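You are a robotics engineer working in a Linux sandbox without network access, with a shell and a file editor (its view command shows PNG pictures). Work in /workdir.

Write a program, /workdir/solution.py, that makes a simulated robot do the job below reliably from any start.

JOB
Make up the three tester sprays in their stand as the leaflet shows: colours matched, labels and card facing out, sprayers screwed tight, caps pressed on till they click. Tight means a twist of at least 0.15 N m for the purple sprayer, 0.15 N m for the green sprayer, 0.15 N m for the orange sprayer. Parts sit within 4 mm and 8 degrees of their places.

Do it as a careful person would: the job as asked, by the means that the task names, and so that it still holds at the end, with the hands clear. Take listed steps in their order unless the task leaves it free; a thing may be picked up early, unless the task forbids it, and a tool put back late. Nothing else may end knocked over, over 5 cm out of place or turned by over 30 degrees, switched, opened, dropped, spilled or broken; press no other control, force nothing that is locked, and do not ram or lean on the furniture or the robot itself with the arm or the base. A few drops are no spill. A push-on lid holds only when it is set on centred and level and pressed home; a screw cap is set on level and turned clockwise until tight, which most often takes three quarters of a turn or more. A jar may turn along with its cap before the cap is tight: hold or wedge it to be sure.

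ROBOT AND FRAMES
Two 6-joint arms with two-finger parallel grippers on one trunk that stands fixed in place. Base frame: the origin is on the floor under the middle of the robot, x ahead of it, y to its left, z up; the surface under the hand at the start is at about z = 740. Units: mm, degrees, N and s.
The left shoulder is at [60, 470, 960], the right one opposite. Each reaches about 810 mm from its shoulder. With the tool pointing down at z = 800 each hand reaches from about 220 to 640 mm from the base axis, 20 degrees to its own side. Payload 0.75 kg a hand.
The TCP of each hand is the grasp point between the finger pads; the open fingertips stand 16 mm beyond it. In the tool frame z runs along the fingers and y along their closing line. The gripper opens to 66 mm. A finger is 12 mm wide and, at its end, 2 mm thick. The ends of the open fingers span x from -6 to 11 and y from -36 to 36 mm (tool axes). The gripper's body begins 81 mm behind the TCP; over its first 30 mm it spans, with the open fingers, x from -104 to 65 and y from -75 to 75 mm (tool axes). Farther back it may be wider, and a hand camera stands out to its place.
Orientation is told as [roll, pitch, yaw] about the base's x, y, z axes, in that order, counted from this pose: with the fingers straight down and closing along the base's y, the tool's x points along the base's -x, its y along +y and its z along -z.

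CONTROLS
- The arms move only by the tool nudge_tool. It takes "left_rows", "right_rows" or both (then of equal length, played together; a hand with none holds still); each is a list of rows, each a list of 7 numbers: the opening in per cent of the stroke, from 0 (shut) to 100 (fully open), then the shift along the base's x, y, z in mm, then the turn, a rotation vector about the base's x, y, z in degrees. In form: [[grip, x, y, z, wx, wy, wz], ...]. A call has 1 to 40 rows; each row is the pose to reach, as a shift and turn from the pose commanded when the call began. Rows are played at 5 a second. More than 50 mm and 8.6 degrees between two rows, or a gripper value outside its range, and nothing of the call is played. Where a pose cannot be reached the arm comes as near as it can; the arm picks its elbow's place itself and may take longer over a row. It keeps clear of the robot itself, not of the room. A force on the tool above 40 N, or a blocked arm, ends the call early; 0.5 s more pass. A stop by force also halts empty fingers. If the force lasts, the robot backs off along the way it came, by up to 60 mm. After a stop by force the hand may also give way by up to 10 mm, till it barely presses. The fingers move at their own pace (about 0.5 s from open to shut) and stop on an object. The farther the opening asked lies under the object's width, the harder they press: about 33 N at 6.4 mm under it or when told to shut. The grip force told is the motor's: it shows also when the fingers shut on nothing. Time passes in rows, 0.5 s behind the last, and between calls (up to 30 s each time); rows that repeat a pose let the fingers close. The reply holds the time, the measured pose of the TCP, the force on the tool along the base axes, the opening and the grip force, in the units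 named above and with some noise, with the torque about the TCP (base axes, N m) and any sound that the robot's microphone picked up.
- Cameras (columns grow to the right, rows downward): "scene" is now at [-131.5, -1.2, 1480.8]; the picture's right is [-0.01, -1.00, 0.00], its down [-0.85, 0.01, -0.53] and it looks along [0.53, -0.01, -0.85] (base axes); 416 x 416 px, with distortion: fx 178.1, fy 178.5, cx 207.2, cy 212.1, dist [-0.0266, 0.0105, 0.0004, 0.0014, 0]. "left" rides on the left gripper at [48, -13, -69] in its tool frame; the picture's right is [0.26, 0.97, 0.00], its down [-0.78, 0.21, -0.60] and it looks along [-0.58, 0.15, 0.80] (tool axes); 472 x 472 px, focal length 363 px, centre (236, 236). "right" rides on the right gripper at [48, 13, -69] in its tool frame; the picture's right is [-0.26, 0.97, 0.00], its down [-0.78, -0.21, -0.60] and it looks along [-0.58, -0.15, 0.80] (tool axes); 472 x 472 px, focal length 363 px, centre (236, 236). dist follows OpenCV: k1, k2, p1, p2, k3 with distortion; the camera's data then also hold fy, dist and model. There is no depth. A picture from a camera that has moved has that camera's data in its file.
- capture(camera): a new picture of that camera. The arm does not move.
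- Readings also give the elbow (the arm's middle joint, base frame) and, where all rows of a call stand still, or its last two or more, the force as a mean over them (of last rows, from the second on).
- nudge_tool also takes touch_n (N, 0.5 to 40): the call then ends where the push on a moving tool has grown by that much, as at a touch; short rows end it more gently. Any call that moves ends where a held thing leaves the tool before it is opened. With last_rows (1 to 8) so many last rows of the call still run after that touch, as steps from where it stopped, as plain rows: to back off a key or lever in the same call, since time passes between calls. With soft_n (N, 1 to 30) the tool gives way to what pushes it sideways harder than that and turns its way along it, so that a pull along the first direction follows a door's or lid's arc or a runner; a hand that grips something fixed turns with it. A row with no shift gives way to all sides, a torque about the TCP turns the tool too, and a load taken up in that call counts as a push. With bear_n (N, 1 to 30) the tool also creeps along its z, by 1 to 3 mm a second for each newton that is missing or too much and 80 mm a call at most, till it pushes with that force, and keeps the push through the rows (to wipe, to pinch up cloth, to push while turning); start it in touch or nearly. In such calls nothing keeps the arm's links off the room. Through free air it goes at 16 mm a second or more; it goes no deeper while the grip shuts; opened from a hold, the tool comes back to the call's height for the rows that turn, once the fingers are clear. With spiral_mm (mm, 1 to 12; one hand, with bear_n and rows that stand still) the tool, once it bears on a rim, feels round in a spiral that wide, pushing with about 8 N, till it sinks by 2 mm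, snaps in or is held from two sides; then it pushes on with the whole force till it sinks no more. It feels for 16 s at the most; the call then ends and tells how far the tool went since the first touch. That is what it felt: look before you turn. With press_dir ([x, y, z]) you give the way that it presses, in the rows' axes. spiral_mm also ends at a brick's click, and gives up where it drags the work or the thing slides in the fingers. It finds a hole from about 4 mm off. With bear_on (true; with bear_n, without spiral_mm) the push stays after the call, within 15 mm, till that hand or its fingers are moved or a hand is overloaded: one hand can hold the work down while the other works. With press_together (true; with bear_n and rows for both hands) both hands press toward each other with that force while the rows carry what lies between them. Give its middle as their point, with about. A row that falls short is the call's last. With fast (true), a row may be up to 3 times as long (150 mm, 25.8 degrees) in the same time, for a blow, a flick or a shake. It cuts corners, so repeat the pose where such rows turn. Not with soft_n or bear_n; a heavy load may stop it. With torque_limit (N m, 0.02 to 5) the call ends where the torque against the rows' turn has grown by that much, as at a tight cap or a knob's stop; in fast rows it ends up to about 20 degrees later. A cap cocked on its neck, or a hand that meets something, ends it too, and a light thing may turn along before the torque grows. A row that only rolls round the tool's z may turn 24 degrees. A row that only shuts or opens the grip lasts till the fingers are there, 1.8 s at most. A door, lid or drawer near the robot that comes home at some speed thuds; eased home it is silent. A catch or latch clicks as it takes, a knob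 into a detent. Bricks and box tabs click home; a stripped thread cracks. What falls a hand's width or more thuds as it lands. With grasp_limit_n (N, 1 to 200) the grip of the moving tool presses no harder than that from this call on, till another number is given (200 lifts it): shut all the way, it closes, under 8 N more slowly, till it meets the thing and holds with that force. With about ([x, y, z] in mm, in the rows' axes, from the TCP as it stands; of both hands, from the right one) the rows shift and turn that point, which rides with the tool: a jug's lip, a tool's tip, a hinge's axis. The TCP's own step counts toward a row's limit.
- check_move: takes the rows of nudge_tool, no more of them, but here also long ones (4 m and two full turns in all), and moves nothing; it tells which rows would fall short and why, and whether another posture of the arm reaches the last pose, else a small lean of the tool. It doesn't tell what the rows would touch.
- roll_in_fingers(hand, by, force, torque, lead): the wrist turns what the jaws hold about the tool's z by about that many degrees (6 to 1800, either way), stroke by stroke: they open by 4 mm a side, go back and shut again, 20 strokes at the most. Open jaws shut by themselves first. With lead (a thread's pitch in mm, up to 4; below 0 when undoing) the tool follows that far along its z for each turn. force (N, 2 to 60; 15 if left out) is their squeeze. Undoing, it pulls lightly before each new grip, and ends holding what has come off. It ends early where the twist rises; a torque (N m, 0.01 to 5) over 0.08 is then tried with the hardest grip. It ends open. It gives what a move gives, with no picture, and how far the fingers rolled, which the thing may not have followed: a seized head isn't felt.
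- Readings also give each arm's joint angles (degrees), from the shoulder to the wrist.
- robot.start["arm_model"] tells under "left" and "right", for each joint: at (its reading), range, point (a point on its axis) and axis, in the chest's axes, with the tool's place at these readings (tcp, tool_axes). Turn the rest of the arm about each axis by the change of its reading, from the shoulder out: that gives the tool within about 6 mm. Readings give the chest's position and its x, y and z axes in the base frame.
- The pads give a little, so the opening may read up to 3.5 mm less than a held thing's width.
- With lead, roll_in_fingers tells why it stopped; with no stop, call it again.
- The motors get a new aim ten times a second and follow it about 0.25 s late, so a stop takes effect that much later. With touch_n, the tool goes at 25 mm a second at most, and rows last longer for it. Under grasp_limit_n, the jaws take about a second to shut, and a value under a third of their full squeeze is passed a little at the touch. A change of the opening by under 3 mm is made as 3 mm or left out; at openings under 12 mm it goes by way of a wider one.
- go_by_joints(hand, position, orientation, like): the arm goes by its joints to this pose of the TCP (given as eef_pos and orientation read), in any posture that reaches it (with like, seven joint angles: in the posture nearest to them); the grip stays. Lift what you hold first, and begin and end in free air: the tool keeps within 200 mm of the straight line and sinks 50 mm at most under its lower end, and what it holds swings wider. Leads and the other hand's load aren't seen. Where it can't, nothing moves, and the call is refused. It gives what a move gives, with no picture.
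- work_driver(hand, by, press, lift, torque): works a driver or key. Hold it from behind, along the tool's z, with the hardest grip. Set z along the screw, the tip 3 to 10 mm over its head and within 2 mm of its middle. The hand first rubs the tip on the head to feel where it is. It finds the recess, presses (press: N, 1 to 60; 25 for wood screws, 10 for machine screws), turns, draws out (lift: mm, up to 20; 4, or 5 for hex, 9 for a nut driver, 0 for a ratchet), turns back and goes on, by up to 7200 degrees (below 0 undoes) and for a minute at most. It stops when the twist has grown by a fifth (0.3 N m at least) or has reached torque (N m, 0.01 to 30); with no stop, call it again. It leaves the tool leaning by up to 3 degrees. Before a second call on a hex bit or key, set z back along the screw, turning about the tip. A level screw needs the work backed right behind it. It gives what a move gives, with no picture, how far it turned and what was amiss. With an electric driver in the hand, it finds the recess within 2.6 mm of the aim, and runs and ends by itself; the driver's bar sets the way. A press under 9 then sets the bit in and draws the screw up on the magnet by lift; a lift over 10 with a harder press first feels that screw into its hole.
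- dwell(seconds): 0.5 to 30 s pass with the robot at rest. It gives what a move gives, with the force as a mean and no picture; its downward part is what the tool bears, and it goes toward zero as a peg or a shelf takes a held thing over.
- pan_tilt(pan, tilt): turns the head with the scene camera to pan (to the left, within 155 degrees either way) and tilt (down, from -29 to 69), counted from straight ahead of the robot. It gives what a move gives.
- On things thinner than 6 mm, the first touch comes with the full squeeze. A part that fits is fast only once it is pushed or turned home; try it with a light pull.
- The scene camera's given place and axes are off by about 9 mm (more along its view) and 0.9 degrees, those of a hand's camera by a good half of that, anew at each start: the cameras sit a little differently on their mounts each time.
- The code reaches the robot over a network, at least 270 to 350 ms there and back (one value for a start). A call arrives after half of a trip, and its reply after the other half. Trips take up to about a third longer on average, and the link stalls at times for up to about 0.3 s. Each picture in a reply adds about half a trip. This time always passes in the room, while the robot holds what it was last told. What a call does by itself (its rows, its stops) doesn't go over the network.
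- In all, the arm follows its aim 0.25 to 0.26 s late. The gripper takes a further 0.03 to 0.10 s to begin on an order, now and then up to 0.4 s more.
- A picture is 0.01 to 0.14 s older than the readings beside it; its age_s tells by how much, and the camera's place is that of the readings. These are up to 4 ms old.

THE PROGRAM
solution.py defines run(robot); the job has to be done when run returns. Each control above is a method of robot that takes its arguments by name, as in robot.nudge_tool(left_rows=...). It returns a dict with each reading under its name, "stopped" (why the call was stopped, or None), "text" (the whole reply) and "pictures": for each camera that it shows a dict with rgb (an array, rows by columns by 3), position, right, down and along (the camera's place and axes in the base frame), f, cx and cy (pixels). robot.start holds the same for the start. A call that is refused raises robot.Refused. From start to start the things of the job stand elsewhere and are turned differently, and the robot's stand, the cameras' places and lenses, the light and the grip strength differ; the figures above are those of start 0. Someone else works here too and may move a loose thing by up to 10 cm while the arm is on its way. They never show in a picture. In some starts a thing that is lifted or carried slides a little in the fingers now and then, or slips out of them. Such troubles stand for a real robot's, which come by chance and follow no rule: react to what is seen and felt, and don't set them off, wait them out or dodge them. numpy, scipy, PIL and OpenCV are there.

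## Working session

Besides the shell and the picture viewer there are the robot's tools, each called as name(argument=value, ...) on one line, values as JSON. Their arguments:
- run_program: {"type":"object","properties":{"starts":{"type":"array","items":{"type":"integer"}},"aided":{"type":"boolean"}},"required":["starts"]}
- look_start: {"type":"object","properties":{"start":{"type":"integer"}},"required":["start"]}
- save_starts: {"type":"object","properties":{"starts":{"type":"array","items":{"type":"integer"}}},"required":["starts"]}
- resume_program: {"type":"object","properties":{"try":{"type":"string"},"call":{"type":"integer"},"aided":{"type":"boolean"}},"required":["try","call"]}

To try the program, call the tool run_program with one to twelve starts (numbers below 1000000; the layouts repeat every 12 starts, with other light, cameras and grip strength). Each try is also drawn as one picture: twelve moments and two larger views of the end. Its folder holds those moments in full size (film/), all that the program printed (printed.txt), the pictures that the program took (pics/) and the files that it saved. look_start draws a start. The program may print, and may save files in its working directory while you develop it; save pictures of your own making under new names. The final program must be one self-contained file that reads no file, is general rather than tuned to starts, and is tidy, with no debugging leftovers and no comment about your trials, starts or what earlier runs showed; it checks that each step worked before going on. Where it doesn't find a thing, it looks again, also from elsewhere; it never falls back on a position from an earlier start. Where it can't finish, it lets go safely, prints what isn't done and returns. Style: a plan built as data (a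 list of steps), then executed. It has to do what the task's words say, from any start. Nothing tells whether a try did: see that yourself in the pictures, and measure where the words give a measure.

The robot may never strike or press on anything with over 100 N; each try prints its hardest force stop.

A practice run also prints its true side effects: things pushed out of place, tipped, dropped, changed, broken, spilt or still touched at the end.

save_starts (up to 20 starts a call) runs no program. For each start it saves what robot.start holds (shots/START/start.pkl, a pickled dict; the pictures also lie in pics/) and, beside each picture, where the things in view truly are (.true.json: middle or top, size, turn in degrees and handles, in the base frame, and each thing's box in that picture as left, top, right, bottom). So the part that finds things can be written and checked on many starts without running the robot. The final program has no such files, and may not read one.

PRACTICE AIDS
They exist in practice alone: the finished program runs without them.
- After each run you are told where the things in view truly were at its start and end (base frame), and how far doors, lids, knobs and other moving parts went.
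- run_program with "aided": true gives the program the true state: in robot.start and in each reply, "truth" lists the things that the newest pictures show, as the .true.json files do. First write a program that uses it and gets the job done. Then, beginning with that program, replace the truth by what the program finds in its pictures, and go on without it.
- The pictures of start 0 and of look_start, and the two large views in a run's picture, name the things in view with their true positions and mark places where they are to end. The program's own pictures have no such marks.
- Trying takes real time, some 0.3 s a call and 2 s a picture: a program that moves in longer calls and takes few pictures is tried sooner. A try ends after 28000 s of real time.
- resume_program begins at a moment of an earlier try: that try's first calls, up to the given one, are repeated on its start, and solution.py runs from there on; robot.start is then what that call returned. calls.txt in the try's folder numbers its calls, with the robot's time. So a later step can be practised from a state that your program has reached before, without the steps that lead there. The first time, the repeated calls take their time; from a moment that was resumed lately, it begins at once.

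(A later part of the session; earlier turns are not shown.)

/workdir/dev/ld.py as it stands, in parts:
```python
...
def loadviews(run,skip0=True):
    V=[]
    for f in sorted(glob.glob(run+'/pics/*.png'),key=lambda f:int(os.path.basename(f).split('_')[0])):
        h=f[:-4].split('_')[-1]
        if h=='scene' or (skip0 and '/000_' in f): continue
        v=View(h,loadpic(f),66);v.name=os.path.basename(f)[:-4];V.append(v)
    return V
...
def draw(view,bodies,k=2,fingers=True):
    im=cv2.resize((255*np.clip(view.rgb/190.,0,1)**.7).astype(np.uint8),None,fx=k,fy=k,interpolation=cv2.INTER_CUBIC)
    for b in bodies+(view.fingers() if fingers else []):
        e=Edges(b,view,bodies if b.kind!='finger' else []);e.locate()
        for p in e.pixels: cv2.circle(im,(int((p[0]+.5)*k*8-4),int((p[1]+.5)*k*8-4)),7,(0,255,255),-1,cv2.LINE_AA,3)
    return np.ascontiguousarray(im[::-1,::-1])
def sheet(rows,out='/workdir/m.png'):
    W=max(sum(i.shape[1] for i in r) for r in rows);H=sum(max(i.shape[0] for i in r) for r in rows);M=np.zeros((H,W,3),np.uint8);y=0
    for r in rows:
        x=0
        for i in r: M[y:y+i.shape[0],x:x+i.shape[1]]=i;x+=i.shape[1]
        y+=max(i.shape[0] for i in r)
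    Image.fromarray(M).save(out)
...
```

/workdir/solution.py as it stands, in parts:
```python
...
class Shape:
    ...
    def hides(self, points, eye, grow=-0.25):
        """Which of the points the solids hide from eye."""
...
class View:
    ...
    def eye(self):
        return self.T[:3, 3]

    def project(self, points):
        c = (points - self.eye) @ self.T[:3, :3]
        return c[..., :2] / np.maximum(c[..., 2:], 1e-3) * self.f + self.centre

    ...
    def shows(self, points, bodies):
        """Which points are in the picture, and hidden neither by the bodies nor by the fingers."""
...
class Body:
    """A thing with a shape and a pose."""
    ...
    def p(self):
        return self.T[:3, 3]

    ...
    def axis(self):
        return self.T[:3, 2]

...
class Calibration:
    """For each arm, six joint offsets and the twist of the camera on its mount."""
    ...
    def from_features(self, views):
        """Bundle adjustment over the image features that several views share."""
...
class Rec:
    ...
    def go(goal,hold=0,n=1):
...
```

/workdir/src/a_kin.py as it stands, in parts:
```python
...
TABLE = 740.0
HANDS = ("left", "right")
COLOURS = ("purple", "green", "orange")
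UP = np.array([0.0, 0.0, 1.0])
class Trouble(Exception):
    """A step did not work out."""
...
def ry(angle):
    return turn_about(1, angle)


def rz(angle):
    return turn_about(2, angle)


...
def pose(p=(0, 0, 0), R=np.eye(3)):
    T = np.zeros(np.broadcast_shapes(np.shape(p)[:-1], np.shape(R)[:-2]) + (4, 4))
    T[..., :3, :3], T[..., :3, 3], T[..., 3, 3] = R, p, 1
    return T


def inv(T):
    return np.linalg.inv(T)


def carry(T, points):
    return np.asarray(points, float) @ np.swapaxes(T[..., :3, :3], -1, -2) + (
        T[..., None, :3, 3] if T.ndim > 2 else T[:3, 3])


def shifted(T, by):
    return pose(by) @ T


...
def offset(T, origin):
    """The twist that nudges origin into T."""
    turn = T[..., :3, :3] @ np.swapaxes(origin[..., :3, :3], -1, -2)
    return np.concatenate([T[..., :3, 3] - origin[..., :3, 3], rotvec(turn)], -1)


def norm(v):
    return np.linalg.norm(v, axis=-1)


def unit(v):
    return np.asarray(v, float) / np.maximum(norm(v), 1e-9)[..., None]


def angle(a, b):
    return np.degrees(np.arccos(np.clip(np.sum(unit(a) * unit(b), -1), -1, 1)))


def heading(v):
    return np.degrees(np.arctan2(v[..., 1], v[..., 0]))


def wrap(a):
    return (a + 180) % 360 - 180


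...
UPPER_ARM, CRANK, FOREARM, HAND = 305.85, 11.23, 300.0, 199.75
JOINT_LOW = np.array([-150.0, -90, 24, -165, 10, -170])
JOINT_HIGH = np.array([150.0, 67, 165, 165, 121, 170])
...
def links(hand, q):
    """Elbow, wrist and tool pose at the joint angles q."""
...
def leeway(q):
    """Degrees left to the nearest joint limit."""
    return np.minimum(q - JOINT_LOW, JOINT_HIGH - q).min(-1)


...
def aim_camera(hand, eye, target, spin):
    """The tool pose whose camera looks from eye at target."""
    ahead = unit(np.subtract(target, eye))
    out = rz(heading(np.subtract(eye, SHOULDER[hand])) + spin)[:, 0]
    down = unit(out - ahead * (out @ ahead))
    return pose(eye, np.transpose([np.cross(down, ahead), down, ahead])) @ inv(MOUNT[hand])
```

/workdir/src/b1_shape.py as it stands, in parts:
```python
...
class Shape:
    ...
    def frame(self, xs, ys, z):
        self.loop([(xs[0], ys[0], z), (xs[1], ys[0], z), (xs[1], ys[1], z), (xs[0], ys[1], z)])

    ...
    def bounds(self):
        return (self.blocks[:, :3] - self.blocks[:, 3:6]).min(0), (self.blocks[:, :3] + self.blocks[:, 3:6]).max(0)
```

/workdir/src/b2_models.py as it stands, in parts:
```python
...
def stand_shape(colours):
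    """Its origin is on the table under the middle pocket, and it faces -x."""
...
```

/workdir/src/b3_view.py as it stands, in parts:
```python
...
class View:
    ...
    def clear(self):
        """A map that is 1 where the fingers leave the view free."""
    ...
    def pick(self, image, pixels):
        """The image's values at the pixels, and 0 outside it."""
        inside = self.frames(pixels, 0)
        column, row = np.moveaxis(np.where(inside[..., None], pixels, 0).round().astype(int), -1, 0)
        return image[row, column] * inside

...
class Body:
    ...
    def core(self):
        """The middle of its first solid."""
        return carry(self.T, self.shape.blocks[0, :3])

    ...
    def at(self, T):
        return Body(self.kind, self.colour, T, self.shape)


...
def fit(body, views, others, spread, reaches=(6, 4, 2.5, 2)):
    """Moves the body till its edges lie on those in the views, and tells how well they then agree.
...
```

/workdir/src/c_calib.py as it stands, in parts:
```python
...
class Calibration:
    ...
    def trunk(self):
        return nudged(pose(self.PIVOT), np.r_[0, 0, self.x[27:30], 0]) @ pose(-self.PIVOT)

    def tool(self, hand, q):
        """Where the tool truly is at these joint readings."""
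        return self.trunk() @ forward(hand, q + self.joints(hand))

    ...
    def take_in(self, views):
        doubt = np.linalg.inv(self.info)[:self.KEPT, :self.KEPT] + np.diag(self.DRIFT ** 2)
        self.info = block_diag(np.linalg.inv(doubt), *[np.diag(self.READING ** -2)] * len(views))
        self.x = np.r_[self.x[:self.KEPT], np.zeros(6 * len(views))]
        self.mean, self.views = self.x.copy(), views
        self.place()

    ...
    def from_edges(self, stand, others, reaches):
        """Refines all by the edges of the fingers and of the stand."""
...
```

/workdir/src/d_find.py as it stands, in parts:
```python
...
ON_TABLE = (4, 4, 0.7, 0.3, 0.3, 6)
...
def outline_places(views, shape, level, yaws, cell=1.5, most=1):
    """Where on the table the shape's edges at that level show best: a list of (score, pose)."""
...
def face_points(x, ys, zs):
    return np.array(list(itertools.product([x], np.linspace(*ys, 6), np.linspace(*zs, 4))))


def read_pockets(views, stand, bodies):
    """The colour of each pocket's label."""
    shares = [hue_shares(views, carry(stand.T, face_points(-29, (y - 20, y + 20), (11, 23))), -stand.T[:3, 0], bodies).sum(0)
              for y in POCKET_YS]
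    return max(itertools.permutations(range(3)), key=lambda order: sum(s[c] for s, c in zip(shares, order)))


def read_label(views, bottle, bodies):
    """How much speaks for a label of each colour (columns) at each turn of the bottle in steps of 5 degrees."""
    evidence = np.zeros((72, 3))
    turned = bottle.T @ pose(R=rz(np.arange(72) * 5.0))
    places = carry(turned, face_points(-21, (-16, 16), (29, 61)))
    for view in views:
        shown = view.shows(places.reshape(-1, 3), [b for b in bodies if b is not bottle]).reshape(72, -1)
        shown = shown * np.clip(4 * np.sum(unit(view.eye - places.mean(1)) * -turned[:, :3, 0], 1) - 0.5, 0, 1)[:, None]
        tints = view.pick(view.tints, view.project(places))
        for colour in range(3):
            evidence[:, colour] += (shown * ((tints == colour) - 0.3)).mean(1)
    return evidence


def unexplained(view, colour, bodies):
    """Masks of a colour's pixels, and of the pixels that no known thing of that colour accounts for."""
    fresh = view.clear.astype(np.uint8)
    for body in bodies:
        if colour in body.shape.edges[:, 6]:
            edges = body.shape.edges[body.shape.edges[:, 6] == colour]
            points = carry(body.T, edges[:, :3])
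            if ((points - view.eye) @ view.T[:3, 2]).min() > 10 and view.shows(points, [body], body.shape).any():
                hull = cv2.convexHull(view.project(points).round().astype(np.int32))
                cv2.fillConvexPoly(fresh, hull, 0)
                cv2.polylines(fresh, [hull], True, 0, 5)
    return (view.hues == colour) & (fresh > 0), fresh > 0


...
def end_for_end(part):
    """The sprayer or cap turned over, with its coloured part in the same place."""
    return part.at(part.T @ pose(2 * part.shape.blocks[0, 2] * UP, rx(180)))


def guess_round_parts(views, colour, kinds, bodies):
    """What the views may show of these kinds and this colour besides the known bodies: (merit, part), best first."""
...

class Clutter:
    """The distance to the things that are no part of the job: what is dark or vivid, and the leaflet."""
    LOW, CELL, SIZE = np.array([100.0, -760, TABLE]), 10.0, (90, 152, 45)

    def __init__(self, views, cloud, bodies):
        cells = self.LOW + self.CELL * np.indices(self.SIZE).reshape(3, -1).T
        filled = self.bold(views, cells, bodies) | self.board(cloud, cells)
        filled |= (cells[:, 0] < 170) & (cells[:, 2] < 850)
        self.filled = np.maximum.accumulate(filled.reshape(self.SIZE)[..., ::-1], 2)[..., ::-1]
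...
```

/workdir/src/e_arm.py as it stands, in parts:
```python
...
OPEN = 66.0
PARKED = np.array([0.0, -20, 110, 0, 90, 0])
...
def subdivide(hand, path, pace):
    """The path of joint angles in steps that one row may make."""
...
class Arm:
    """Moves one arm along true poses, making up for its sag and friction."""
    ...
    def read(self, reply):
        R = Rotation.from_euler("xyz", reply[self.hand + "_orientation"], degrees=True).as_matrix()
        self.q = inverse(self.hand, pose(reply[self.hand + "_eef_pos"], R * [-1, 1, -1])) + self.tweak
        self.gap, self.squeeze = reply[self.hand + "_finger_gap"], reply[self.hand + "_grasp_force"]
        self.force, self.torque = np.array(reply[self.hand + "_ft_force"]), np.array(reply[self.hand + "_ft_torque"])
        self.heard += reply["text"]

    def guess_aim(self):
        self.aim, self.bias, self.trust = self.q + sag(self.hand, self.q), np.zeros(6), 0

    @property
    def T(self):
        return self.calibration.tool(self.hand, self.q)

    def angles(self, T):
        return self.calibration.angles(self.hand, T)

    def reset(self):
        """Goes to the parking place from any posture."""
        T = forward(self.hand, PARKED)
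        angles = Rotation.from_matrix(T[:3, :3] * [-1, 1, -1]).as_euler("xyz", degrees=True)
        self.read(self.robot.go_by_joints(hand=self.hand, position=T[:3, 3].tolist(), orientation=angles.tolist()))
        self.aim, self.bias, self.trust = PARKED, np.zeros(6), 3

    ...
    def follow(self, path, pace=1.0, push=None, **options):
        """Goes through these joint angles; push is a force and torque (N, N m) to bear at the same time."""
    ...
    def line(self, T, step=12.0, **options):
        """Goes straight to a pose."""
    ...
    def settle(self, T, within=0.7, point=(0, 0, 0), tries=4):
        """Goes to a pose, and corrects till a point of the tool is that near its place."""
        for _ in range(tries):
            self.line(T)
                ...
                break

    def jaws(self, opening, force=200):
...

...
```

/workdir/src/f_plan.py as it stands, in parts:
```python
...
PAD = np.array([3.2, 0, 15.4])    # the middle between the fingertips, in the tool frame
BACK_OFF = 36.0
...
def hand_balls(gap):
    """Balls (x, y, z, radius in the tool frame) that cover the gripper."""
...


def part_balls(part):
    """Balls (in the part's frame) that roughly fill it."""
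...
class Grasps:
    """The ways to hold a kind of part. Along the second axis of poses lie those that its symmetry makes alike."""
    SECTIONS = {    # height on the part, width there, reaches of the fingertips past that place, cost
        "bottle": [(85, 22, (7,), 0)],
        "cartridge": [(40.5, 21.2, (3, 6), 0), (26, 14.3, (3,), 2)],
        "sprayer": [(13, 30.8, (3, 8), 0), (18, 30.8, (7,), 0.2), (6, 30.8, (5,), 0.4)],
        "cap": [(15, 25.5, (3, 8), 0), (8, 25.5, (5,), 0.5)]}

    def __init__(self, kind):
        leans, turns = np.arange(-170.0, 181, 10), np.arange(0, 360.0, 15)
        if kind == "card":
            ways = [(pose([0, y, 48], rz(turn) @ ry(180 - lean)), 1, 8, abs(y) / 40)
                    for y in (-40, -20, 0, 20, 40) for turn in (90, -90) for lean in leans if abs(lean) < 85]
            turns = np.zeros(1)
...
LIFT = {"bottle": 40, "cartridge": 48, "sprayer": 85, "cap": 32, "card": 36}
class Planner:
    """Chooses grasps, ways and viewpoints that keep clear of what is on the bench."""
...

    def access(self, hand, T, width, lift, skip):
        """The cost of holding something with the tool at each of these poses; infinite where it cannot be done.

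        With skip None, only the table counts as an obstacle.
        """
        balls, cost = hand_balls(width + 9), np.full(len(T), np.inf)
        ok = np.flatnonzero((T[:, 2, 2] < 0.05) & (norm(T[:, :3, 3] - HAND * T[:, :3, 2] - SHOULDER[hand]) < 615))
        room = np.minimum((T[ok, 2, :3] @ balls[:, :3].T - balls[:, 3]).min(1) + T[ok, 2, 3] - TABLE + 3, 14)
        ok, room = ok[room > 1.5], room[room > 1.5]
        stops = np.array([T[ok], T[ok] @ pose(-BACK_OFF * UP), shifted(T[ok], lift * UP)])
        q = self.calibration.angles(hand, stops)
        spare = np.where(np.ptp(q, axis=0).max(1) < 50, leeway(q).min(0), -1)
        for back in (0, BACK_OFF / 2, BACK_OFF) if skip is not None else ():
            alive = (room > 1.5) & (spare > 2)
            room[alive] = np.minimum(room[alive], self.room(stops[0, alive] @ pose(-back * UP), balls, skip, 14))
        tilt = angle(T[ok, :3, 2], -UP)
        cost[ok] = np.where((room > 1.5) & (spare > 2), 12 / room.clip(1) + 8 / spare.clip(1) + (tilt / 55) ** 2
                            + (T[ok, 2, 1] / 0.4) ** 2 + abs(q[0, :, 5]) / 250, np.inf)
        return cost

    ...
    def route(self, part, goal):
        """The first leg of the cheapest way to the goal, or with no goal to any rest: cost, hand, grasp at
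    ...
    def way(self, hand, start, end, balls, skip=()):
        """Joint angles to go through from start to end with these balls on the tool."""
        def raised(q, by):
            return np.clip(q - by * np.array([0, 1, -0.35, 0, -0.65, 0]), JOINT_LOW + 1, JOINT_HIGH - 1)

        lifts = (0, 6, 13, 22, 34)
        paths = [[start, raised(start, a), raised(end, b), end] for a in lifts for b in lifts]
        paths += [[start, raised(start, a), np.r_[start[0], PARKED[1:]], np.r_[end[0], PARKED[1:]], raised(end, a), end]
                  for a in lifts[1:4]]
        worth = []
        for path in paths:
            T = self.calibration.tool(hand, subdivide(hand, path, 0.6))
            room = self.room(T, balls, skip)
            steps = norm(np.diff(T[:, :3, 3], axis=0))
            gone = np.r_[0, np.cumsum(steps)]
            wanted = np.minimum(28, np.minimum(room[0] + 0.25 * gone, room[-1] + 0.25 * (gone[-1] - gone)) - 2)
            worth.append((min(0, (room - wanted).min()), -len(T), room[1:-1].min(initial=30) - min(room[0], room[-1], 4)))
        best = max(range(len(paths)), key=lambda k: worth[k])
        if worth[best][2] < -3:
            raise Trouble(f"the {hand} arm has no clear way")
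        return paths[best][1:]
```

```bash
cd /workdir && python3 - <<'E'
s=open('src/d_find.py').read()
old=s[s.index('class Clutter'):]
new='''def find_fixture(views, kind, level, yaws, bodies):
    """The best fitting thing of this kind that stands on the table, and how well it fits."""
    found = [Body(kind, None, T) for _, T in outline_places(views, SHAPES[kind, None], level, yaws, most=5)]
    scores = [fit(body, views, bodies, ON_TABLE) for body in found]
    return found[np.argmax(scores)], max(scores)


def find_bottles(views, bodies):
    """The upright bottles that the views show besides the known bodies, with their labels not yet read."""
    found = []
    for score, T in outline_places(views, SHAPES["bottle", None], NECK_TOP, [0], cell=1.0, most=8):
        tries = [Body("bottle", None, T @ pose(R=rz(turn))) for turn in (0, 30, 60)]
        if score > 0.2 and all(norm(b.p - T[:3, 3]) > 30 for b in bodies):
            scores = [fit(bottle, views, bodies, (2, 2, 0.7, 0.3, 0.3, 15)) for bottle in tries]
            if max(scores) > 0.38:
                found.append(tries[np.argmax(scores)])
    return found


class Clutter:
    """The distance to what is no part of the job: the leaflet, and any ground that is not seen to be bare."""
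    LOW, CELL, SIZE = np.array([100.0, -760, TABLE]), 10.0, (90, 152, 45)

    def __init__(self, views, cloud, bodies):
        cells = self.LOW + self.CELL * np.moveaxis(np.indices(self.SIZE), 0, -1)
        depth, aside = self.leaflet(cloud, cells)
        filled = (np.maximum(depth, aside) < 0) & (cells[..., 2] < TABLE + 290)
        bold, unseen = self.ground(views, cells[:, :, 2:5], bodies)
        bold = ndimage.binary_opening(bold.all(2) & (np.maximum(depth, aside)[:, :, 2] > 30), np.ones((2, 2)))
        unseen = ndimage.binary_opening(unseen.all(2), np.ones((5, 5)))
        heights = np.maximum.reduce([150 * ndimage.binary_dilation(bold), 110 * (cells[:, :, 0, 0] < 170),
                                     unseen * np.where(cells[:, :, 0, 0] > 620, 330, 150 * (cells[:, :, 0, 0] > 300))])
        filled |= cells[..., 2] < TABLE + heights[..., None]
        self.field = ndimage.distance_transform_edt(~filled, self.CELL) - self.CELL / 2

    @staticmethod
    def ground(views, cells, bodies):
        """Which cells look dark or vivid from nearly everywhere, and which are in no picture."""
        votes, seen, framed = np.zeros((3,) + cells.shape[:-1])
        for view in views:
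            pixels, bare = view.project(cells), view.clear.copy()
            for body, block in ((body, block) for body in bodies for block in body.shape.blocks):
                corners = carry(body.T, block[:3] + (block[3:6] + 4) * list(itertools.product((-1, 1), repeat=3)))
                if ((corners - view.eye) @ view.T[:3, 2]).min() > 10:
                    cv2.fillConvexPoly(bare, cv2.convexHull(view.project(corners).astype(np.int32)), 0)
            framed += view.pick(view.clear, pixels)
            seen += view.pick(bare, pixels)
            votes += view.pick(bare * view.bold, pixels)
        return (votes >= 2) & (votes > 0.65 * seen), framed == 0

    @staticmethod
    def leaflet(cloud, cells):
        """How far the cells lie before the leaning board that bears most features, and beside it."""
        cloud = cloud[cloud[:, 2] > TABLE + 15]
        picks = cloud[np.random.default_rng(0).integers(len(cloud), size=(600, 3))]
        normals = unit(np.cross(picks[:, 1] - picks[:, 0], picks[:, 2] - picks[:, 0]))
        on = (abs(np.einsum("kni,ki->kn", cloud - picks[:, :1], normals)) < 3) & (abs(abs(normals[:, 2:]) - 0.4) < 0.25)
        points = cloud[on[on.sum(1).argmax()]]
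        middle = points.mean(0)
        normal = np.linalg.svd(points - middle)[2][2]
        level = unit(np.cross(UP, normal))
        ends, across = np.percentile((points - middle) @ level, (2, 98)), (cells - middle) @ level
        return (cells - middle) @ normal * np.sign(normal[2]), np.maximum(ends[0] - across, across - ends[1]) - 40

    def distance(self, points):
        return ndimage.map_coordinates(self.field, ((points - self.LOW) / self.CELL).T, order=1, mode="nearest")
'''
s=s.replace(old,new)
old=s[s.index('def read_label'):s.index('def unexplained')]
new='''def read_label(views, bottle, bodies):
    """Gives the bottle its colour and turn if a face shows a label, and tells whether one does."""
    evidence = np.zeros((4, 3))
    turned = bottle.T @ pose(R=rz(np.arange(4) * 90.0))
    places = carry(turned, face_points(-21, (-15, 15), (29, 61)))
    for view in views:
        shown = view.shows(places.reshape(-1, 3), [b for b in bodies if b is not bottle]).reshape(4, -1)
        shown = shown * np.clip(4 * np.sum(unit(view.eye - places.mean(1)) * -turned[:, :3, 0], 1) - 0.5, 0, 1)[:, None]
        tints = view.pick(view.tints, view.project(places))
        for colour in range(3):
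            evidence[:, colour] += (shown * ((tints == colour) - 0.3)).mean(1)
    face, colour = np.unravel_index(evidence.argmax(), evidence.shape)
    if evidence.max() > 0.15:
        bottle.T, bottle.colour, bottle.shape = turned[face], int(colour), SHAPES["bottle", colour]
    return evidence.max() > 0.15


'''
s=s.replace(old,new)
open('src/d_find.py','w').write(s)

s=open('src/a_kin.py').read()
s=s.replace("JOINT_LOW = np.array([-150.0, -90, 24,","JOINT_LOW = np.array([-150.0, -90, 21,")
open('src/a_kin.py','w').write(s)

s=open('src/f_plan.py').read()
s=s.replace("(6, 30.8, (5,), 0.4)],","(5, 30.8, (5,), 0.4), (-15, 3.6, (6,), 5),\n                    (-40, 3.6, (6,), 7)],")
s=s.replace('''    def access(self''','''    def forearm_room(self, hand, q):
        elbow, wrist, _ = links(hand, q)
        return self.room(pose([wrist + share * (elbow - wrist) for share in (0.2, 0.45)]), np.array([[0, 0, 0, 34.0]])).min(0)

    def access(self''')
s=s.replace('''        tilt = angle(T[ok, :3, 2], -UP)
''','''        if skip is not None:
            room = np.minimum(room, self.forearm_room(hand, q[0]))
        tilt = angle(T[ok, :3, 2], -UP)
''')
s=s.replace('''            T = self.calibration.tool(hand, subdivide(hand, path, 0.6))
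            room = self.room(T, balls, skip)
''','''            rows = subdivide(hand, path, 0.6)
            T = self.calibration.tool(hand, rows)
            room = np.minimum(self.room(T, balls, skip), self.forearm_room(hand, rows))
''')
s+='''
    def viewpoint(self, part, points, arms, taken, facing=None):
        """The hand and joint angles for a good look at the points, from another side than the eyes already taken."""
        target, best = points.mean(0), (-np.inf, None, None)
        eyes = np.array([target + rz(turn) @ ry(90 - height)[:, 2] * far for turn in range(0, 360, 20)
                         for height in (25, 40, 55, 72) for far in (165, 215, 280)])
        others = [b for b in self.bodies if b is not part and norm(b.middle - target) < b.radius + 200]
        worth = np.array([np.mean(~np.any([b.shape.hides(carry(inv(b.T), points), carry(inv(b.T), eye)) for b in others]
                                          + [self.clutter.distance(points + 0.2 * (eye - points)) < 0], 0)) for eye in eyes])
        worth -= norm(eyes - target) / 600 + sum(np.exp(-(angle(eyes - target, eye - target) / 35) ** 2) for eye in taken)
        if facing is not None:
            worth += 1.5 * np.minimum(unit(eyes - target) @ facing, 0.7)
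        for hand, arm in arms.items():
            T = np.array([[aim_camera(hand, eye, target, spin) for spin in (0, 70, -70, 140, -140)] for eye in eyes])
            q = self.calibration.angles(hand, T)
            value = np.where(leeway(q) > 5, worth[:, None] - abs(q - arm.q).max(-1) / 400, -np.inf)
            value -= 0.15 * any(not other.parked for other in arms.values() if other is not arm)
            for k in zip(*np.unravel_index(np.argsort(-value, axis=None)[:150], value.shape)):
                if value[k] > best[0] and min(self.room(T[k], hand_balls(OPEN)), self.forearm_room(hand, q[k])) > 24:
                    best = (value[k], hand, q[k])
        if best[1] is None:
            raise Trouble(f"there is no way to look at the {part}")
        return best[1:]
'''
open('src/f_plan.py','w').write(s)
s=open('src/e_arm.py').read()
s=s.replace('''    def angles(self, T):''','''    @property
    def parked(self):
        return abs(self.q - PARKED).max() < 6

    def angles(self, T):''')
open('src/e_arm.py','w').write(s)
E
cat > src/g_bench.py <<'E'


# ----------------------------------------------------------------- looking

TOUR = {
    "left": [(2, 0, 109, -8, 56, 142), (-50, -4, 115, 41, 51, 124), (-68, 28, 71, 35, 63, 146), (-56, 35, 62, 40, 58, 134),
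             (-49, 50, 35, 37, 67, 145), (-38, 29, 66, 34, 69, 148), (-37, 34, 58, 35, 70, 66), (-41, 31, 56, -1, 77, -4),
             (-52, 30, 63, -4, 78, -16), (-34, 38, 61, -35, 61, -119), (-51, 14, 82, 1, 106, -4)],
    "right": [(43, -13, 124, -14, 83, 8), (23, 37, 56, -35, 105, -81), (41, 29, 69, -31, 61, -154), (63, 37, 56, -44, 93, -108),
              (63, 30, 70, -7, 109, 2), (44, 33, 58, -17, 83, 7), (-5, 20, 83, 6, 101, -13), (12, 29, 66, 37, 72, 95),
              (30, 48, 45, 30, 52, 141), (5, 40, 52, 25, 64, 159), (-8, 42, 48, 36, 66, 143), (-15, 26, 73, 26, 61, 133),
              (19, 1, 112, 35, 56, 110), (1, -5, 115, 28, 69, 77)]}
ROUND = ("cartridge", "sprayer", "cap")


class Bench:
    """What the robot knows of the bench, and how it finds that out."""

    def __init__(self, robot):
        self.calibration, self.bodies = Calibration(), []
        self.arms = {hand: Arm(robot, hand, self.calibration) for hand in HANDS}
        self.planner = self.stand = self.pockets = None

    def get(self, kind, colour=None):
        return next((b for b in self.bodies if (b.kind, b.colour) == (kind, colour)), None)

    def besides(self, part):
        return [b for b in self.bodies if b is not part]

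    def travel(self, arm, q, part=None, grasp=None):
        """Takes an arm, and the part that it holds, to these joint angles, once the other arm is out of the way."""
        for other in self.arms.values():
            if other is not arm and not other.parked:
                other.follow(self.planner.way(other.hand, other.q, PARKED, hand_balls(other.opening)))
        balls = hand_balls(arm.gap)
        if part is not None:
            held = part_balls(part)
            balls = np.r_[balls, np.c_[carry(inv(grasp), held[:, :3]), held[:, 3]]]
        arm.follow(self.planner.way(arm.hand, arm.q, q, balls, [part]))

    def tour(self):
        """Pictures of the whole bench."""
        views = []
        for arm in self.arms.values():
            for q in TOUR[arm.hand]:
                arm.follow([np.array(q, float)])
                views.append(arm.look())
            arm.follow([PARKED])
        return views

    def survey(self):
        """Calibrates the cameras and finds the things."""
        for arm in self.arms.values():
            arm.reset()
        views = self.tour()
        self.calibration.take_in(views)
        cloud = self.calibration.from_features()
        place = outline_places(views, SHAPES["stand", None], POCKET_TOP, np.arange(-30, 31, 3.0))[0][1]
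        self.stand = Body("stand", None, place)
        fit(self.stand, views, [], (4, 4, 4, 0.5, 0.5, 3))
        yaw = heading(self.stand.T[:3, 0])
        self.stand.T = pose([*self.stand.p[:2], TABLE], rz(yaw))
        self.calibration.from_edges(self.stand, [], (10, 7, 5, 3, 2, 2))
        self.bodies.append(self.stand)
        for kind, level in (("high rack", 60), ("low rack", 22), ("foot", 24)):
            body, score = find_fixture(views, kind, level, yaw + np.array([-4, 0, 4]), self.bodies)
            self.bodies += [body] * int(score > 0.35)
        card = Body("card", None, self.get("foot").T @ pose(5 * UP))
        fit(card, views, self.bodies, (2, 2, 0.5, 0.5, 3, 1))
        self.bodies.append(card)
        self.pockets = read_pockets(views, self.stand, self.bodies)
        self.stand.shape = stand_shape(self.pockets)
        for bottle in find_bottles(views, self.bodies)[:3]:
            self.bodies.append(bottle)
        for bottle in self.bodies[5:]:
            read_label(views, bottle, self.bodies)
        for colour in range(3):
            self.bodies += [part for merit, part in guess_round_parts(views, colour, ROUND, self.bodies) if merit > 1.2]
        clutter = Clutter(views, carry(self.calibration.trunk(), cloud), self.bodies)
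        self.planner = Planner(self.calibration, self.bodies, clutter)

    def looks(self, part, count, facing=None):
        """Pictures of a part from several sides."""
        views, points = [], carry(part.T, part.shape.edges[::4, :3])
        for _ in range(count):
            hand, q = self.planner.viewpoint(part, points, self.arms, [v.eye for v in views], facing)
            self.travel(self.arms[hand], q)
            if self.arms[hand].opening < OPEN:
                self.arms[hand].jaws(OPEN)
            views.append(self.arms[hand].look())
        return views
E
cat > src/h_job.py <<'E'


# ---------------------------------------------------------------- handling

SQUEEZE = {"bottle": 20, "cartridge": 15, "sprayer": 20, "cap": 12, "card": 20}
ENTRY = {"bottle": 26, "cartridge": 36.2, "sprayer": 72, "cap": 20, "card": 19}


def held_doubt(part, tool, shift, turn):
    """How sure a part's pose in the fingers is, as an information matrix."""
    at_pads = np.eye(6)
    at_pads[:3, 3:] = np.radians(np.cross(np.eye(3), carry(tool, PAD - 5 * UP) - part.p)).T
    rows = block_diag(tool[:3, :3].T, tool[:3, :3].T) @ at_pads / np.array([shift, 0.5, shift, 2, turn, 2])[:, None]
    return rows.T @ rows


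class Handling(Bench):
    """Takes parts and puts them down."""

    def widest(self, part, T, width):
        """The widest opening with which the fingers can come to this pose."""
        stops = T @ pose(np.outer([0, -BACK_OFF / 2, -BACK_OFF], UP))
        gaps = np.minimum(width + np.array([30, 22, 15, 9]), OPEN)
        rooms = np.array([self.planner.room(stops, hand_balls(gap), [part], 6).min() for gap in gaps])
        return gaps[np.argmax(rooms > rooms.max() - 0.5)]

    def above(self, arm, T, height):
        """The pose raised by that much, or as far as the arm reaches."""
        raised = shifted(T, np.outer(np.linspace(height, 0, 9), UP))
        return raised[np.argmax(leeway(arm.angles(raised)) > 1)]

    def take(self, part, arm, grasp, width):
        """Grips the part and lifts it. Returns the tool's pose in the part's frame."""
        near = part.T @ grasp @ pose(-BACK_OFF * UP)
        self.travel(arm, arm.angles(self.above(arm, near, 45)))
        if self.planner.room(arm.T, hand_balls(OPEN)) > 5:
            arm.jaws(OPEN)
        views = [arm.look()]
        arm.opening = self.widest(part, part.T @ grasp, width)
        arm.line(near)
        views.append(arm.look())
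        believed = part.T
        score = fit(part, views, self.bodies, (1.5, 1.5, 0.8, 2, 2, 3), (10, 7, 4, 2.5, 2))
        note("take", part, score=score, moved=offset(part.T, believed))
        if score < 0.35:
            raise Trouble(f"the {part} is not where it was")
        arm.settle(part.T @ grasp @ pose(-14 * UP), 1.2)
        arm.settle(part.T @ grasp, 1.0, tries=3)
        grasp = inv(part.T) @ arm.T
        arm.jaws(0, SQUEEZE[part.kind])
        note("gripped", part, gap=arm.gap, squeeze=arm.squeeze, grasp=offset(inv(part.T) @ arm.T, grasp))
        if not width - 4.5 < arm.gap < width + 3:
            raise Trouble(f"the fingers missed the {part}")
        arm.line(self.above(arm, arm.T, max(LIFT[part.kind], 45)), pace=0.4)
        return self.look_in_hand(part, arm, grasp)

    def look_in_hand(self, part, arm, grasp):
        """The grasp as a picture shows it."""
        view = arm.look()
        part.T = view.tool @ inv(grasp)
        score = fit(part, [view], self.bodies, held_doubt(part, view.tool, 2, 6), (16, 11, 7, 4, 2.5, 2))
        note("in hand", part, score=score, moved=offset(inv(view.tool) @ part.T, inv(grasp)), gap=arm.gap)
        return inv(part.T) @ view.tool

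    def put(self, part, arm, grasp, planned, place, tight):
        """Sets the held part down at the place, with the tool near its planned pose, and lets go."""
        def tool_pose():
            if part.kind not in ROUND:
                return place @ grasp
            turn = planned[:3, :3] @ grasp[:3, :3].T
            return place @ pose(R=rz(np.degrees(np.arctan2(turn[1, 0] - turn[0, 1], turn[0, 0] + turn[1, 1])))) @ grasp

        entry = ENTRY[part.kind] if tight else 0
        self.travel(arm, arm.angles(self.above(arm, tool_pose(), entry + 22)), part, grasp)
        grasp = self.look_in_hand(part, arm, grasp)
        tip = carry(inv(grasp), [0, 0, part.shape.bounds[0][2]])
        arm.settle(shifted(tool_pose(), (entry + 3) * UP), 0.7, tip)
        grasp = self.look_in_hand(part, arm, grasp)
        for height in [h for h in (entry - 5, entry - 20, entry - 50, 8) if h > 7] + [3 if part.kind == "cartridge" else 0]:
            arm.line(shifted(tool_pose(), height * UP), pace=0.3)
            note("down", part, height=height, off=offset(arm.T @ inv(grasp), shifted(tool_pose() @ inv(grasp), height * UP)),
                 force=arm.force)
        part.T = arm.T @ inv(grasp)
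        arm.jaws(min(self.widest(part, arm.T, arm.gap), arm.gap + 14))
        arm.line(arm.T @ pose(-BACK_OFF * UP), pace=0.5)
        arm.opening = max(arm.opening, OPEN * (self.planner.room(self.above(arm, arm.T, 30), hand_balls(OPEN)) > 5))
        arm.line(self.above(arm, arm.T, 30))
        part.T = tool_pose() @ inv(grasp)
        score = fit(part, [arm.look()], self.bodies, (2, 2, 1, 2, 2, 4), (10, 7, 4, 2.5, 2))
        note("put", part, score=score, off=part.p - place[:3, 3], lean=angle(part.axis, place[:3, 2]))

    def bring(self, part, goal):
        """Brings the part to the goal, by way of rests where one grasp will not do."""
        for _ in range(4):
            cost, hand, first, last, width, place, tight = self.planner.route(part, goal)
            note("route", part, cost=cost, hand=hand, lean=angle(first[:3, 2], -UP), to=place[:3, 3])
            if not np.isfinite(cost):
                raise Trouble(f"there is no way to move the {part}")
            arm = self.arms[hand]
            self.put(part, arm, self.take(part, arm, first, width), last, place, tight)
            if place is goal or goal is None:
                return
E
cat > dev/rec.py <<'E'

# ---- dev recorder
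import pickle,time,traceback,base64,zlib
np.set_printoptions(precision=1,suppress=True,linewidth=200)
class Rec:
    def __init__(s,robot):
        global REC
        REC=s;s.robot=robot;s.Refused=robot.Refused;s.start=robot.start;s.log=[('start',{},s.slim(robot.start),0)];s.t0=time.time();s.looks=[];s.snaps={};s.truth=None;s.job=None;s.base=0;s.clock=0
    def slim(s,o):
        o={k:v for k,v in o.items() if k not in('pictures','arm_model')}
        if 'text' in o: o['text']='\n'.join(l for l in o['text'].split('\n') if l.split(':')[0] not in o and 'joints allow' not in l)
        return o
    def __getattr__(s,name):
        def call(**k):
            try: o=getattr(s.robot,name)(**k)
            except s.Refused as e:
                s.log.append((name,k,{'refused':str(e)},time.time()-s.t0));raise
            s.log.append((name,k,s.slim(o),time.time()-s.t0));s.truth=o.get('truth') if name=='capture' else None;s.clock=o.get('clock',s.clock)
            if s.log[-1][2].get('text','').strip() and name!='capture': print('   [%d] >>'%s.n,s.log[-1][2]['text'].strip()[:300].replace('\n',' / '))
            return o
        return call
    @property
    def n(s): return s.base+len(s.log)-1
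    def save(s): pickle.dump(dict(log=s.log,looks=s.looks,snaps=s.snaps,field=s.job.planner.clutter.field.astype(np.float16) if s.job and s.job.planner else None),open('log.pkl','wb'))
def bodies_state(job): return [(b.kind,b.colour,b.T.copy()) for b in job.bodies]
def snap(tag):
    j=REC.job;c=j.calibration;K=c.KEPT
    REC.snaps[tag]=dict(call=REC.n,x=c.x[:K].copy(),info=np.linalg.inv(np.linalg.inv(c.info)[:K,:K]),bodies=bodies_state(j),pockets=j.pockets,
        arms={h:{k:v for k,v in a.__dict__.items() if k not in('robot','calibration','heard')} for h,a in j.arms.items()},extra={k:set(v) for k,v in j.__dict__.items() if isinstance(v,set)})
    print(f'== {tag} call {REC.n} t={REC.clock:.0f}')
def restore(job,blob):
    S,filled=pickle.loads(zlib.decompress(base64.b64decode(blob)));c=job.calibration;c.x=np.array(S['x']);c.mean=c.x.copy();c.info=np.array(S['info']);REC.base=S['call']
    job.bodies[:]=[Body(k,col,np.array(T)) for k,col,T in S['bodies']];job.stand=job.bodies[0];job.pockets=S['pockets'];job.__dict__.update(S['extra'])
    for h,a in job.arms.items(): a.__dict__.update(S['arms'][h])
    C=Clutter.__new__(Clutter);C.field=ndimage.distance_transform_edt(~filled,10.)-5;job.planner=Planner(c,job.bodies,C)
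_look=Arm.look
def look(arm):
    v=_look(arm);REC.looks.append(dict(call=REC.n,hand=v.hand,gap=v.gap,T=v.T.copy(),tool=v.tool.copy(),bodies=bodies_state(REC.job),truth=REC.truth));return v
Arm.look=look
TNAMES={**{('bottle',i):b+' tester bottle' for i,b in enumerate(('lavender','lime','sandal'))},('card',None):'tester card',
 **{(k,i):c+n for i,c in enumerate(COLOURS) for n,k in((' scent cartridge','cartridge'),(' sprayer','sprayer'),(' spray cap','cap'))}}
def note(what,part=None,**k):
    s=f'[{REC.n}] {what} {part or ""} '+' '.join(f'{a}={v:.2f}' if isinstance(v,(float,np.floating)) else f'{a}={v}' for a,v in k.items())
    for t in REC.truth or []:
        if part is not None and t['name']==TNAMES.get((part.kind,part.colour)):
            s+=f" TRUE mine-{part.middle-t['centre']} tilt {t['tilt']}/{angle(part.axis,UP):.1f} yaw {t['yaw']:.0f}"+(f"/{wrap(heading(part.T[:3,0])-90):.0f}" if part.kind in('bottle','card') else '')
    print(s)
E
cat > dev/e4.py <<'E'
def run(robot):
  r=Rec(robot)
  try:
    j=r.job=Handling(r);j.survey();print([(str(b),b.middle.round()) for b in j.bodies])
    for b in j.bodies:
        if b.kind=='cap' and b.axis[2]<0: b.T=end_for_end(b).T
    snap('survey')
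    for kind,z in(('bottle',0),('cartridge',NECK_TOP-FLANGE),('sprayer',80)):
        for c in range(3):
            goal=j.stand.T@pose([0,POCKET_YS[c],POCKET_FLOOR]) if kind=='bottle' else pose(j.get('bottle',c).p+z*UP)
            j.bring(j.get(kind,c),goal);snap(f'{kind}{c}')
  except Exception: traceback.print_exc(file=__import__('sys').stdout)
  finally: r.save()
E
cat > mk.sh <<'E'
#!/bin/bash
# mk.sh EXPERIMENT [RUN TAG]: builds solution.py; with RUN TAG embeds that snapshot as BLOB
cd /workdir; cat src/*.py dev/rec.py > solution.py
if [ -n "$2" ]; then python3 - "$2" "$3" >> solution.py <<'P'
import pickle,sys,zlib,base64
D=pickle.load(open(f'runs/{sys.argv[1]}/log.pkl','rb'));S=D['snaps'][sys.argv[2]];print('call',S['call'],file=sys.stderr)
print('TAG=%r'%sys.argv[2]);print('BLOB=%r'%base64.b64encode(zlib.compress(pickle.dumps((S,D['field']<0)))).decode())
P
else echo 'BLOB=TAG=None' >> solution.py; fi
cat dev/$1.py >> solution.py; python3 -c "import ast;ast.parse(open('solution.py').read())"
E
chmod +x mk.sh; ./mk.sh e4; python3 -m pyflakes solution.py 2>/dev/null | head
```

```text
(no output)
```

```bash
cd /workdir && cat > dev/tsurvey.py <<'E'
exec(open('/workdir/dev/ld.py').read())
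def note(*a,**k): pass
class Fake:
    start={h+k:v for h in HANDS for k,v in(('_orientation',[0,0,0]),('_eef_pos',[300,0,1000]),('_finger_gap',66),('_grasp_force',0),('_ft_force',[0,0,0]),('_ft_torque',[0,0,0]))};start['text']=''
Arm.reset=lambda s:None
def hmap(j):
    im=cv2.applyColorMap(((j.planner.clutter.field<0).sum(2)*8).clip(0,255).astype(np.uint8),cv2.COLORMAP_JET)[...,::-1];im=cv2.resize(im,None,fx=4,fy=4,interpolation=0).copy()
    for b in j.bodies: cv2.circle(im,(int((b.core[1]+765)*.4),int((b.core[0]-95)*.4)),4,(255,255,255),-1)
    return im[::-1,::-1]
ims=[]
for run in sys.argv[1:]:
    V=loadviews('runs/'+run)[:18 if run<'008' else 25];j=Handling(Fake);j.tour=lambda:V;t=time.time();j.survey();print(run,'%.0fs'%(time.time()-t),[str(b) for b in j.bodies[5:]]);ims.append(hmap(j))
    for a in j.arms.values(): a.q=PARKED
    t=time.time();b=j.bodies[-1];h,q=j.planner.viewpoint(b,carry(b.T,b.shape.edges[::4,:3]),j.arms,[]);print(h,q,time.time()-t);t=time.time();print(np.array(j.planner.way(h,PARKED,q,hand_balls(66))),time.time()-t)
sheet([ims[i:i+3] for i in range(0,len(ims),3)])
E
python3 dev/tsurvey.py 005_start0 005_start11 005_start3
```

```text
005_start0 18s ['purple bottle', 'orange bottle', 'green bottle', 'purple cap', 'purple sprayer', 'purple cartridge', 'green cap', 'green sprayer', 'green cartridge', 'orange cap', 'orange cartridge', 'orange sprayer']
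right [ 34.32  25.45 105.15  20.12  39.09  28.7 ] 0.39003658294677734
[[  0.   -20.   110.     0.    90.     0.  ]
 [ 34.32  19.45 107.25  20.12  42.99  28.7 ]
 [ 34.32  25.45 105.15  20.12  39.09  28.7 ]] 0.2009410858154297
005_start11 22s ['green bottle', 'purple bottle', 'orange bottle', 'purple cap', 'purple cartridge', 'green cap', 'green cartridge', 'green sprayer', 'orange cap', 'orange cartridge', 'orange sprayer']
right [ 39.73  20.32 114.79  39.16  56.45  10.33] 0.3171567916870117
[[  0.   -20.   110.     0.    90.     0.  ]
 [ 39.73  20.32 114.79  39.16  56.45  10.33]
 [ 39.73  20.32 114.79  39.16  56.45  10.33]] 0.24585223197937012
005_start3 24s ['bottle', 'orange bottle', 'purple bottle', 'purple cap', 'purple sprayer', 'purple cartridge', 'green cap', 'green sprayer', 'green cartridge', 'orange cap', 'orange cartridge', 'orange sprayer']
right [ 33.87  34.78  89.55 -32.93  26.23 -54.14] 0.5361936092376709
[[  0.   -20.   110.     0.    90.     0.  ]
 [ 33.87  34.78  89.55 -32.93  26.23 -54.14]
 [ 33.87  34.78  89.55 -32.93  26.23 -54.14]] 0.3142836093902588
```

run_program(starts=[24], aided=true)

```text
start 24: the program ran to its end; ended at 111 s after 55 calls; force stops 0; side effects: none; picture: runs/008_start24/film.png
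truly, at the start (base frame, mm): lavender tester bottle middle [491.0, 128.0, 786.0], turned -134.0 degrees; lime tester bottle middle [613.0, 231.0, 786.0], turned 11.0 degrees; green scent cartridge middle [434.0, -247.0, 762.0], turned 145.0 degrees; sandal tester bottle middle [399.0, 222.0, 786.0], turned 84.0 degrees; orange scent cartridge middle [649.0, 50.0, 762.0], turned -148.0 degrees; tester card middle [449.0, -60.0, 772.0], turned -90.0 degrees; purple sprayer middle [381.0, -147.0, 756.0], turned -90.0 degrees; purple spray cap middle [428.0, 46.0, 752.0], turned -85.0 degrees; green sprayer middle [507.0, -419.0, 756.0], turned 109.0 degrees; green spray cap middle [332.0, 37.0, 752.0], turned 60.0 degrees; orange sprayer middle [481.0, -164.0, 756.0], turned -145.0 degrees; orange spray cap middle [311.0, -34.0, 752.0], turned -178.0 degrees; trial floor cleaner bottle middle [465.0, 360.0, 813.0], turned -55.0 degrees; trial bathroom cleaner bottle middle [545.0, 360.0, 813.0], turned 80.0 degrees
truly, at the end (base frame, mm): lavender tester bottle middle [491.0, 128.0, 786.0], turned -134.0 degrees; lime tester bottle middle [613.0, 231.0, 786.0], turned 11.0 degrees; green scent cartridge middle [434.0, -247.0, 762.0], turned 145.0 degrees; sandal tester bottle middle [399.0, 222.0, 786.0], turned 84.0 degrees; orange scent cartridge middle [649.0, 50.0, 762.0], turned -148.0 degrees; tester card middle [449.0, -60.0, 772.0], turned -90.0 degrees; purple sprayer middle [381.0, -147.0, 756.0], turned -90.0 degrees; purple spray cap middle [428.0, 46.0, 752.0], turned -85.0 degrees; green sprayer middle [507.0, -419.0, 756.0], turned 109.0 degrees; green spray cap middle [332.0, 37.0, 752.0], turned 60.0 degrees; orange sprayer middle [481.0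, -164.0, 756.0], turned -145.0 degrees; orange spray cap middle [311.0, -34.0, 752.0], turned -178.0 degrees; trial floor cleaner bottle middle [465.0, 360.0, 813.0], turned -55.0 degrees; trial toilet cleaner price card middle [452.0, 492.0, 770.0], turned -90.0 degrees; trial floor cleaner price card middle [452.0, 584.0, 770.0], turned -90.0 degrees; trial bathroom cleaner bottle middle [545.0, 360.0, 813.0], turned 80.0 degrees
Traceback (most recent call last):
  File "solution.py", line 1638, in run
    j=r.job=Handling(r);j.survey();print([(str(b),b.middle.round()) for b in j.bodies])
                        ~~~~~~~~^^
  File "solution.py", line 1461, in survey
    card = Body("card", None, self.get("foot").T @ pose(5 * UP))
                              ^^^^^^^^^^^^^^^^^^
AttributeError: 'NoneType' object has no attribute 'T'
```

```bash
cd /workdir && cat > t.py <<'E'
exec(open('/workdir/dev/ld.py').read())
V=loadviews('runs/008_start24');c=Calibration();c.take_in(V);cloud=c.from_features();print(len(V),len(cloud))
P=outline_places(V,SHAPES['stand',None],30,np.arange(-30,31,3.),most=2);print('stand',[(round(a,2),T[:2,3],heading(T[:3,0])) for a,T in P])
stand=Body('stand',None,P[0][1]);fit(stand,V,[],(4,4,4,.5,.5,3));print(stand.p);stand.T=pose([*stand.p[:2],TABLE],rz(heading(stand.T[:3,0])))
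c.from_edges(stand,[],(10,7,5,3,2,2));print(stand.p,heading(stand.T[:3,0]),fit(stand.at(stand.T),V,[],ON_TABLE),c.x[:30]);B=[stand]
for k,z in(('foot',24),('low rack',22),('high rack',60)):
    P=outline_places(V,SHAPES[k,None],z,[0],most=8);bb=[Body(k,None,T) for a,T in P];print(k,[(round(float(a),2),T[:2,3].tolist(),round(float(fit(b,V,B,ON_TABLE)),2)) for (a,T),b in zip(P,bb)])
ims=[draw(v,B,1) for v in V];ims=[cv2.resize(i,(270,270),interpolation=cv2.INTER_AREA) for i in ims];sheet([ims[i:i+7] for i in range(0,25,7)])
E
python3 t.py
```

```text
25 166
stand [(np.float32(0.7), array([549.5, -59. ]), np.float64(0.0)), (np.float32(0.48), array([ 549.5, -134. ]), np.float64(0.0))]
[550.15 -58.76 737.  ]
[549.19 -58.27 740.  ] 0.04135281961468678 0.8406784876327535 [-0.81  0.5  -0.23  2.47  0.32 -0.4   4.6  -1.51 -4.34  0.14  0.01 -0.24 -0.37  0.42 -0.25  1.35  0.15 -0.04  1.77  2.56 -3.5   0.05  0.13  0.54 -0.96  0.49  0.02  2.05 -0.02 -0.06]
foot [(0.46, [521.0, -14.0], 0.19), (0.45, [455.0, -56.0], 0.34), (0.39, [512.0, -75.5], 0.23), (0.36, [170.0, 157.0], 0.25), (0.35, [170.0, 199.0], 0.27), (0.33, [711.5, 91.0], 0.18), (0.32, [581.0, -105.5], 0.15), (0.32, [711.5, 125.5], 0.17)]
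low rack [(0.7, [549.5, -248.0], 0.71), (0.44, [489.5, -248.0], 0.44), (0.41, [609.5, -248.0], 0.43), (0.26, [549.5, -284.0], 0.28), (0.21, [429.5, -248.0], 0.22), (0.19, [669.5, -248.0], 0.24), (0.14, [444.5, -632.0], 0.23), (0.14, [384.5, -632.0], 0.21)]
high rack [(0.73, [549.5, -323.0], 0.74), (0.42, [489.5, -323.0], 0.35), (0.41, [609.5, -323.0], 0.36), (0.19, [558.5, -368.0], 0.21), (0.19, [429.5, -323.0], 0.2), (0.18, [669.5, -323.0], 0.19), (0.18, [542.0, -278.0], 0.17), (0.14, [471.5, -615.5], 0.12)]
```

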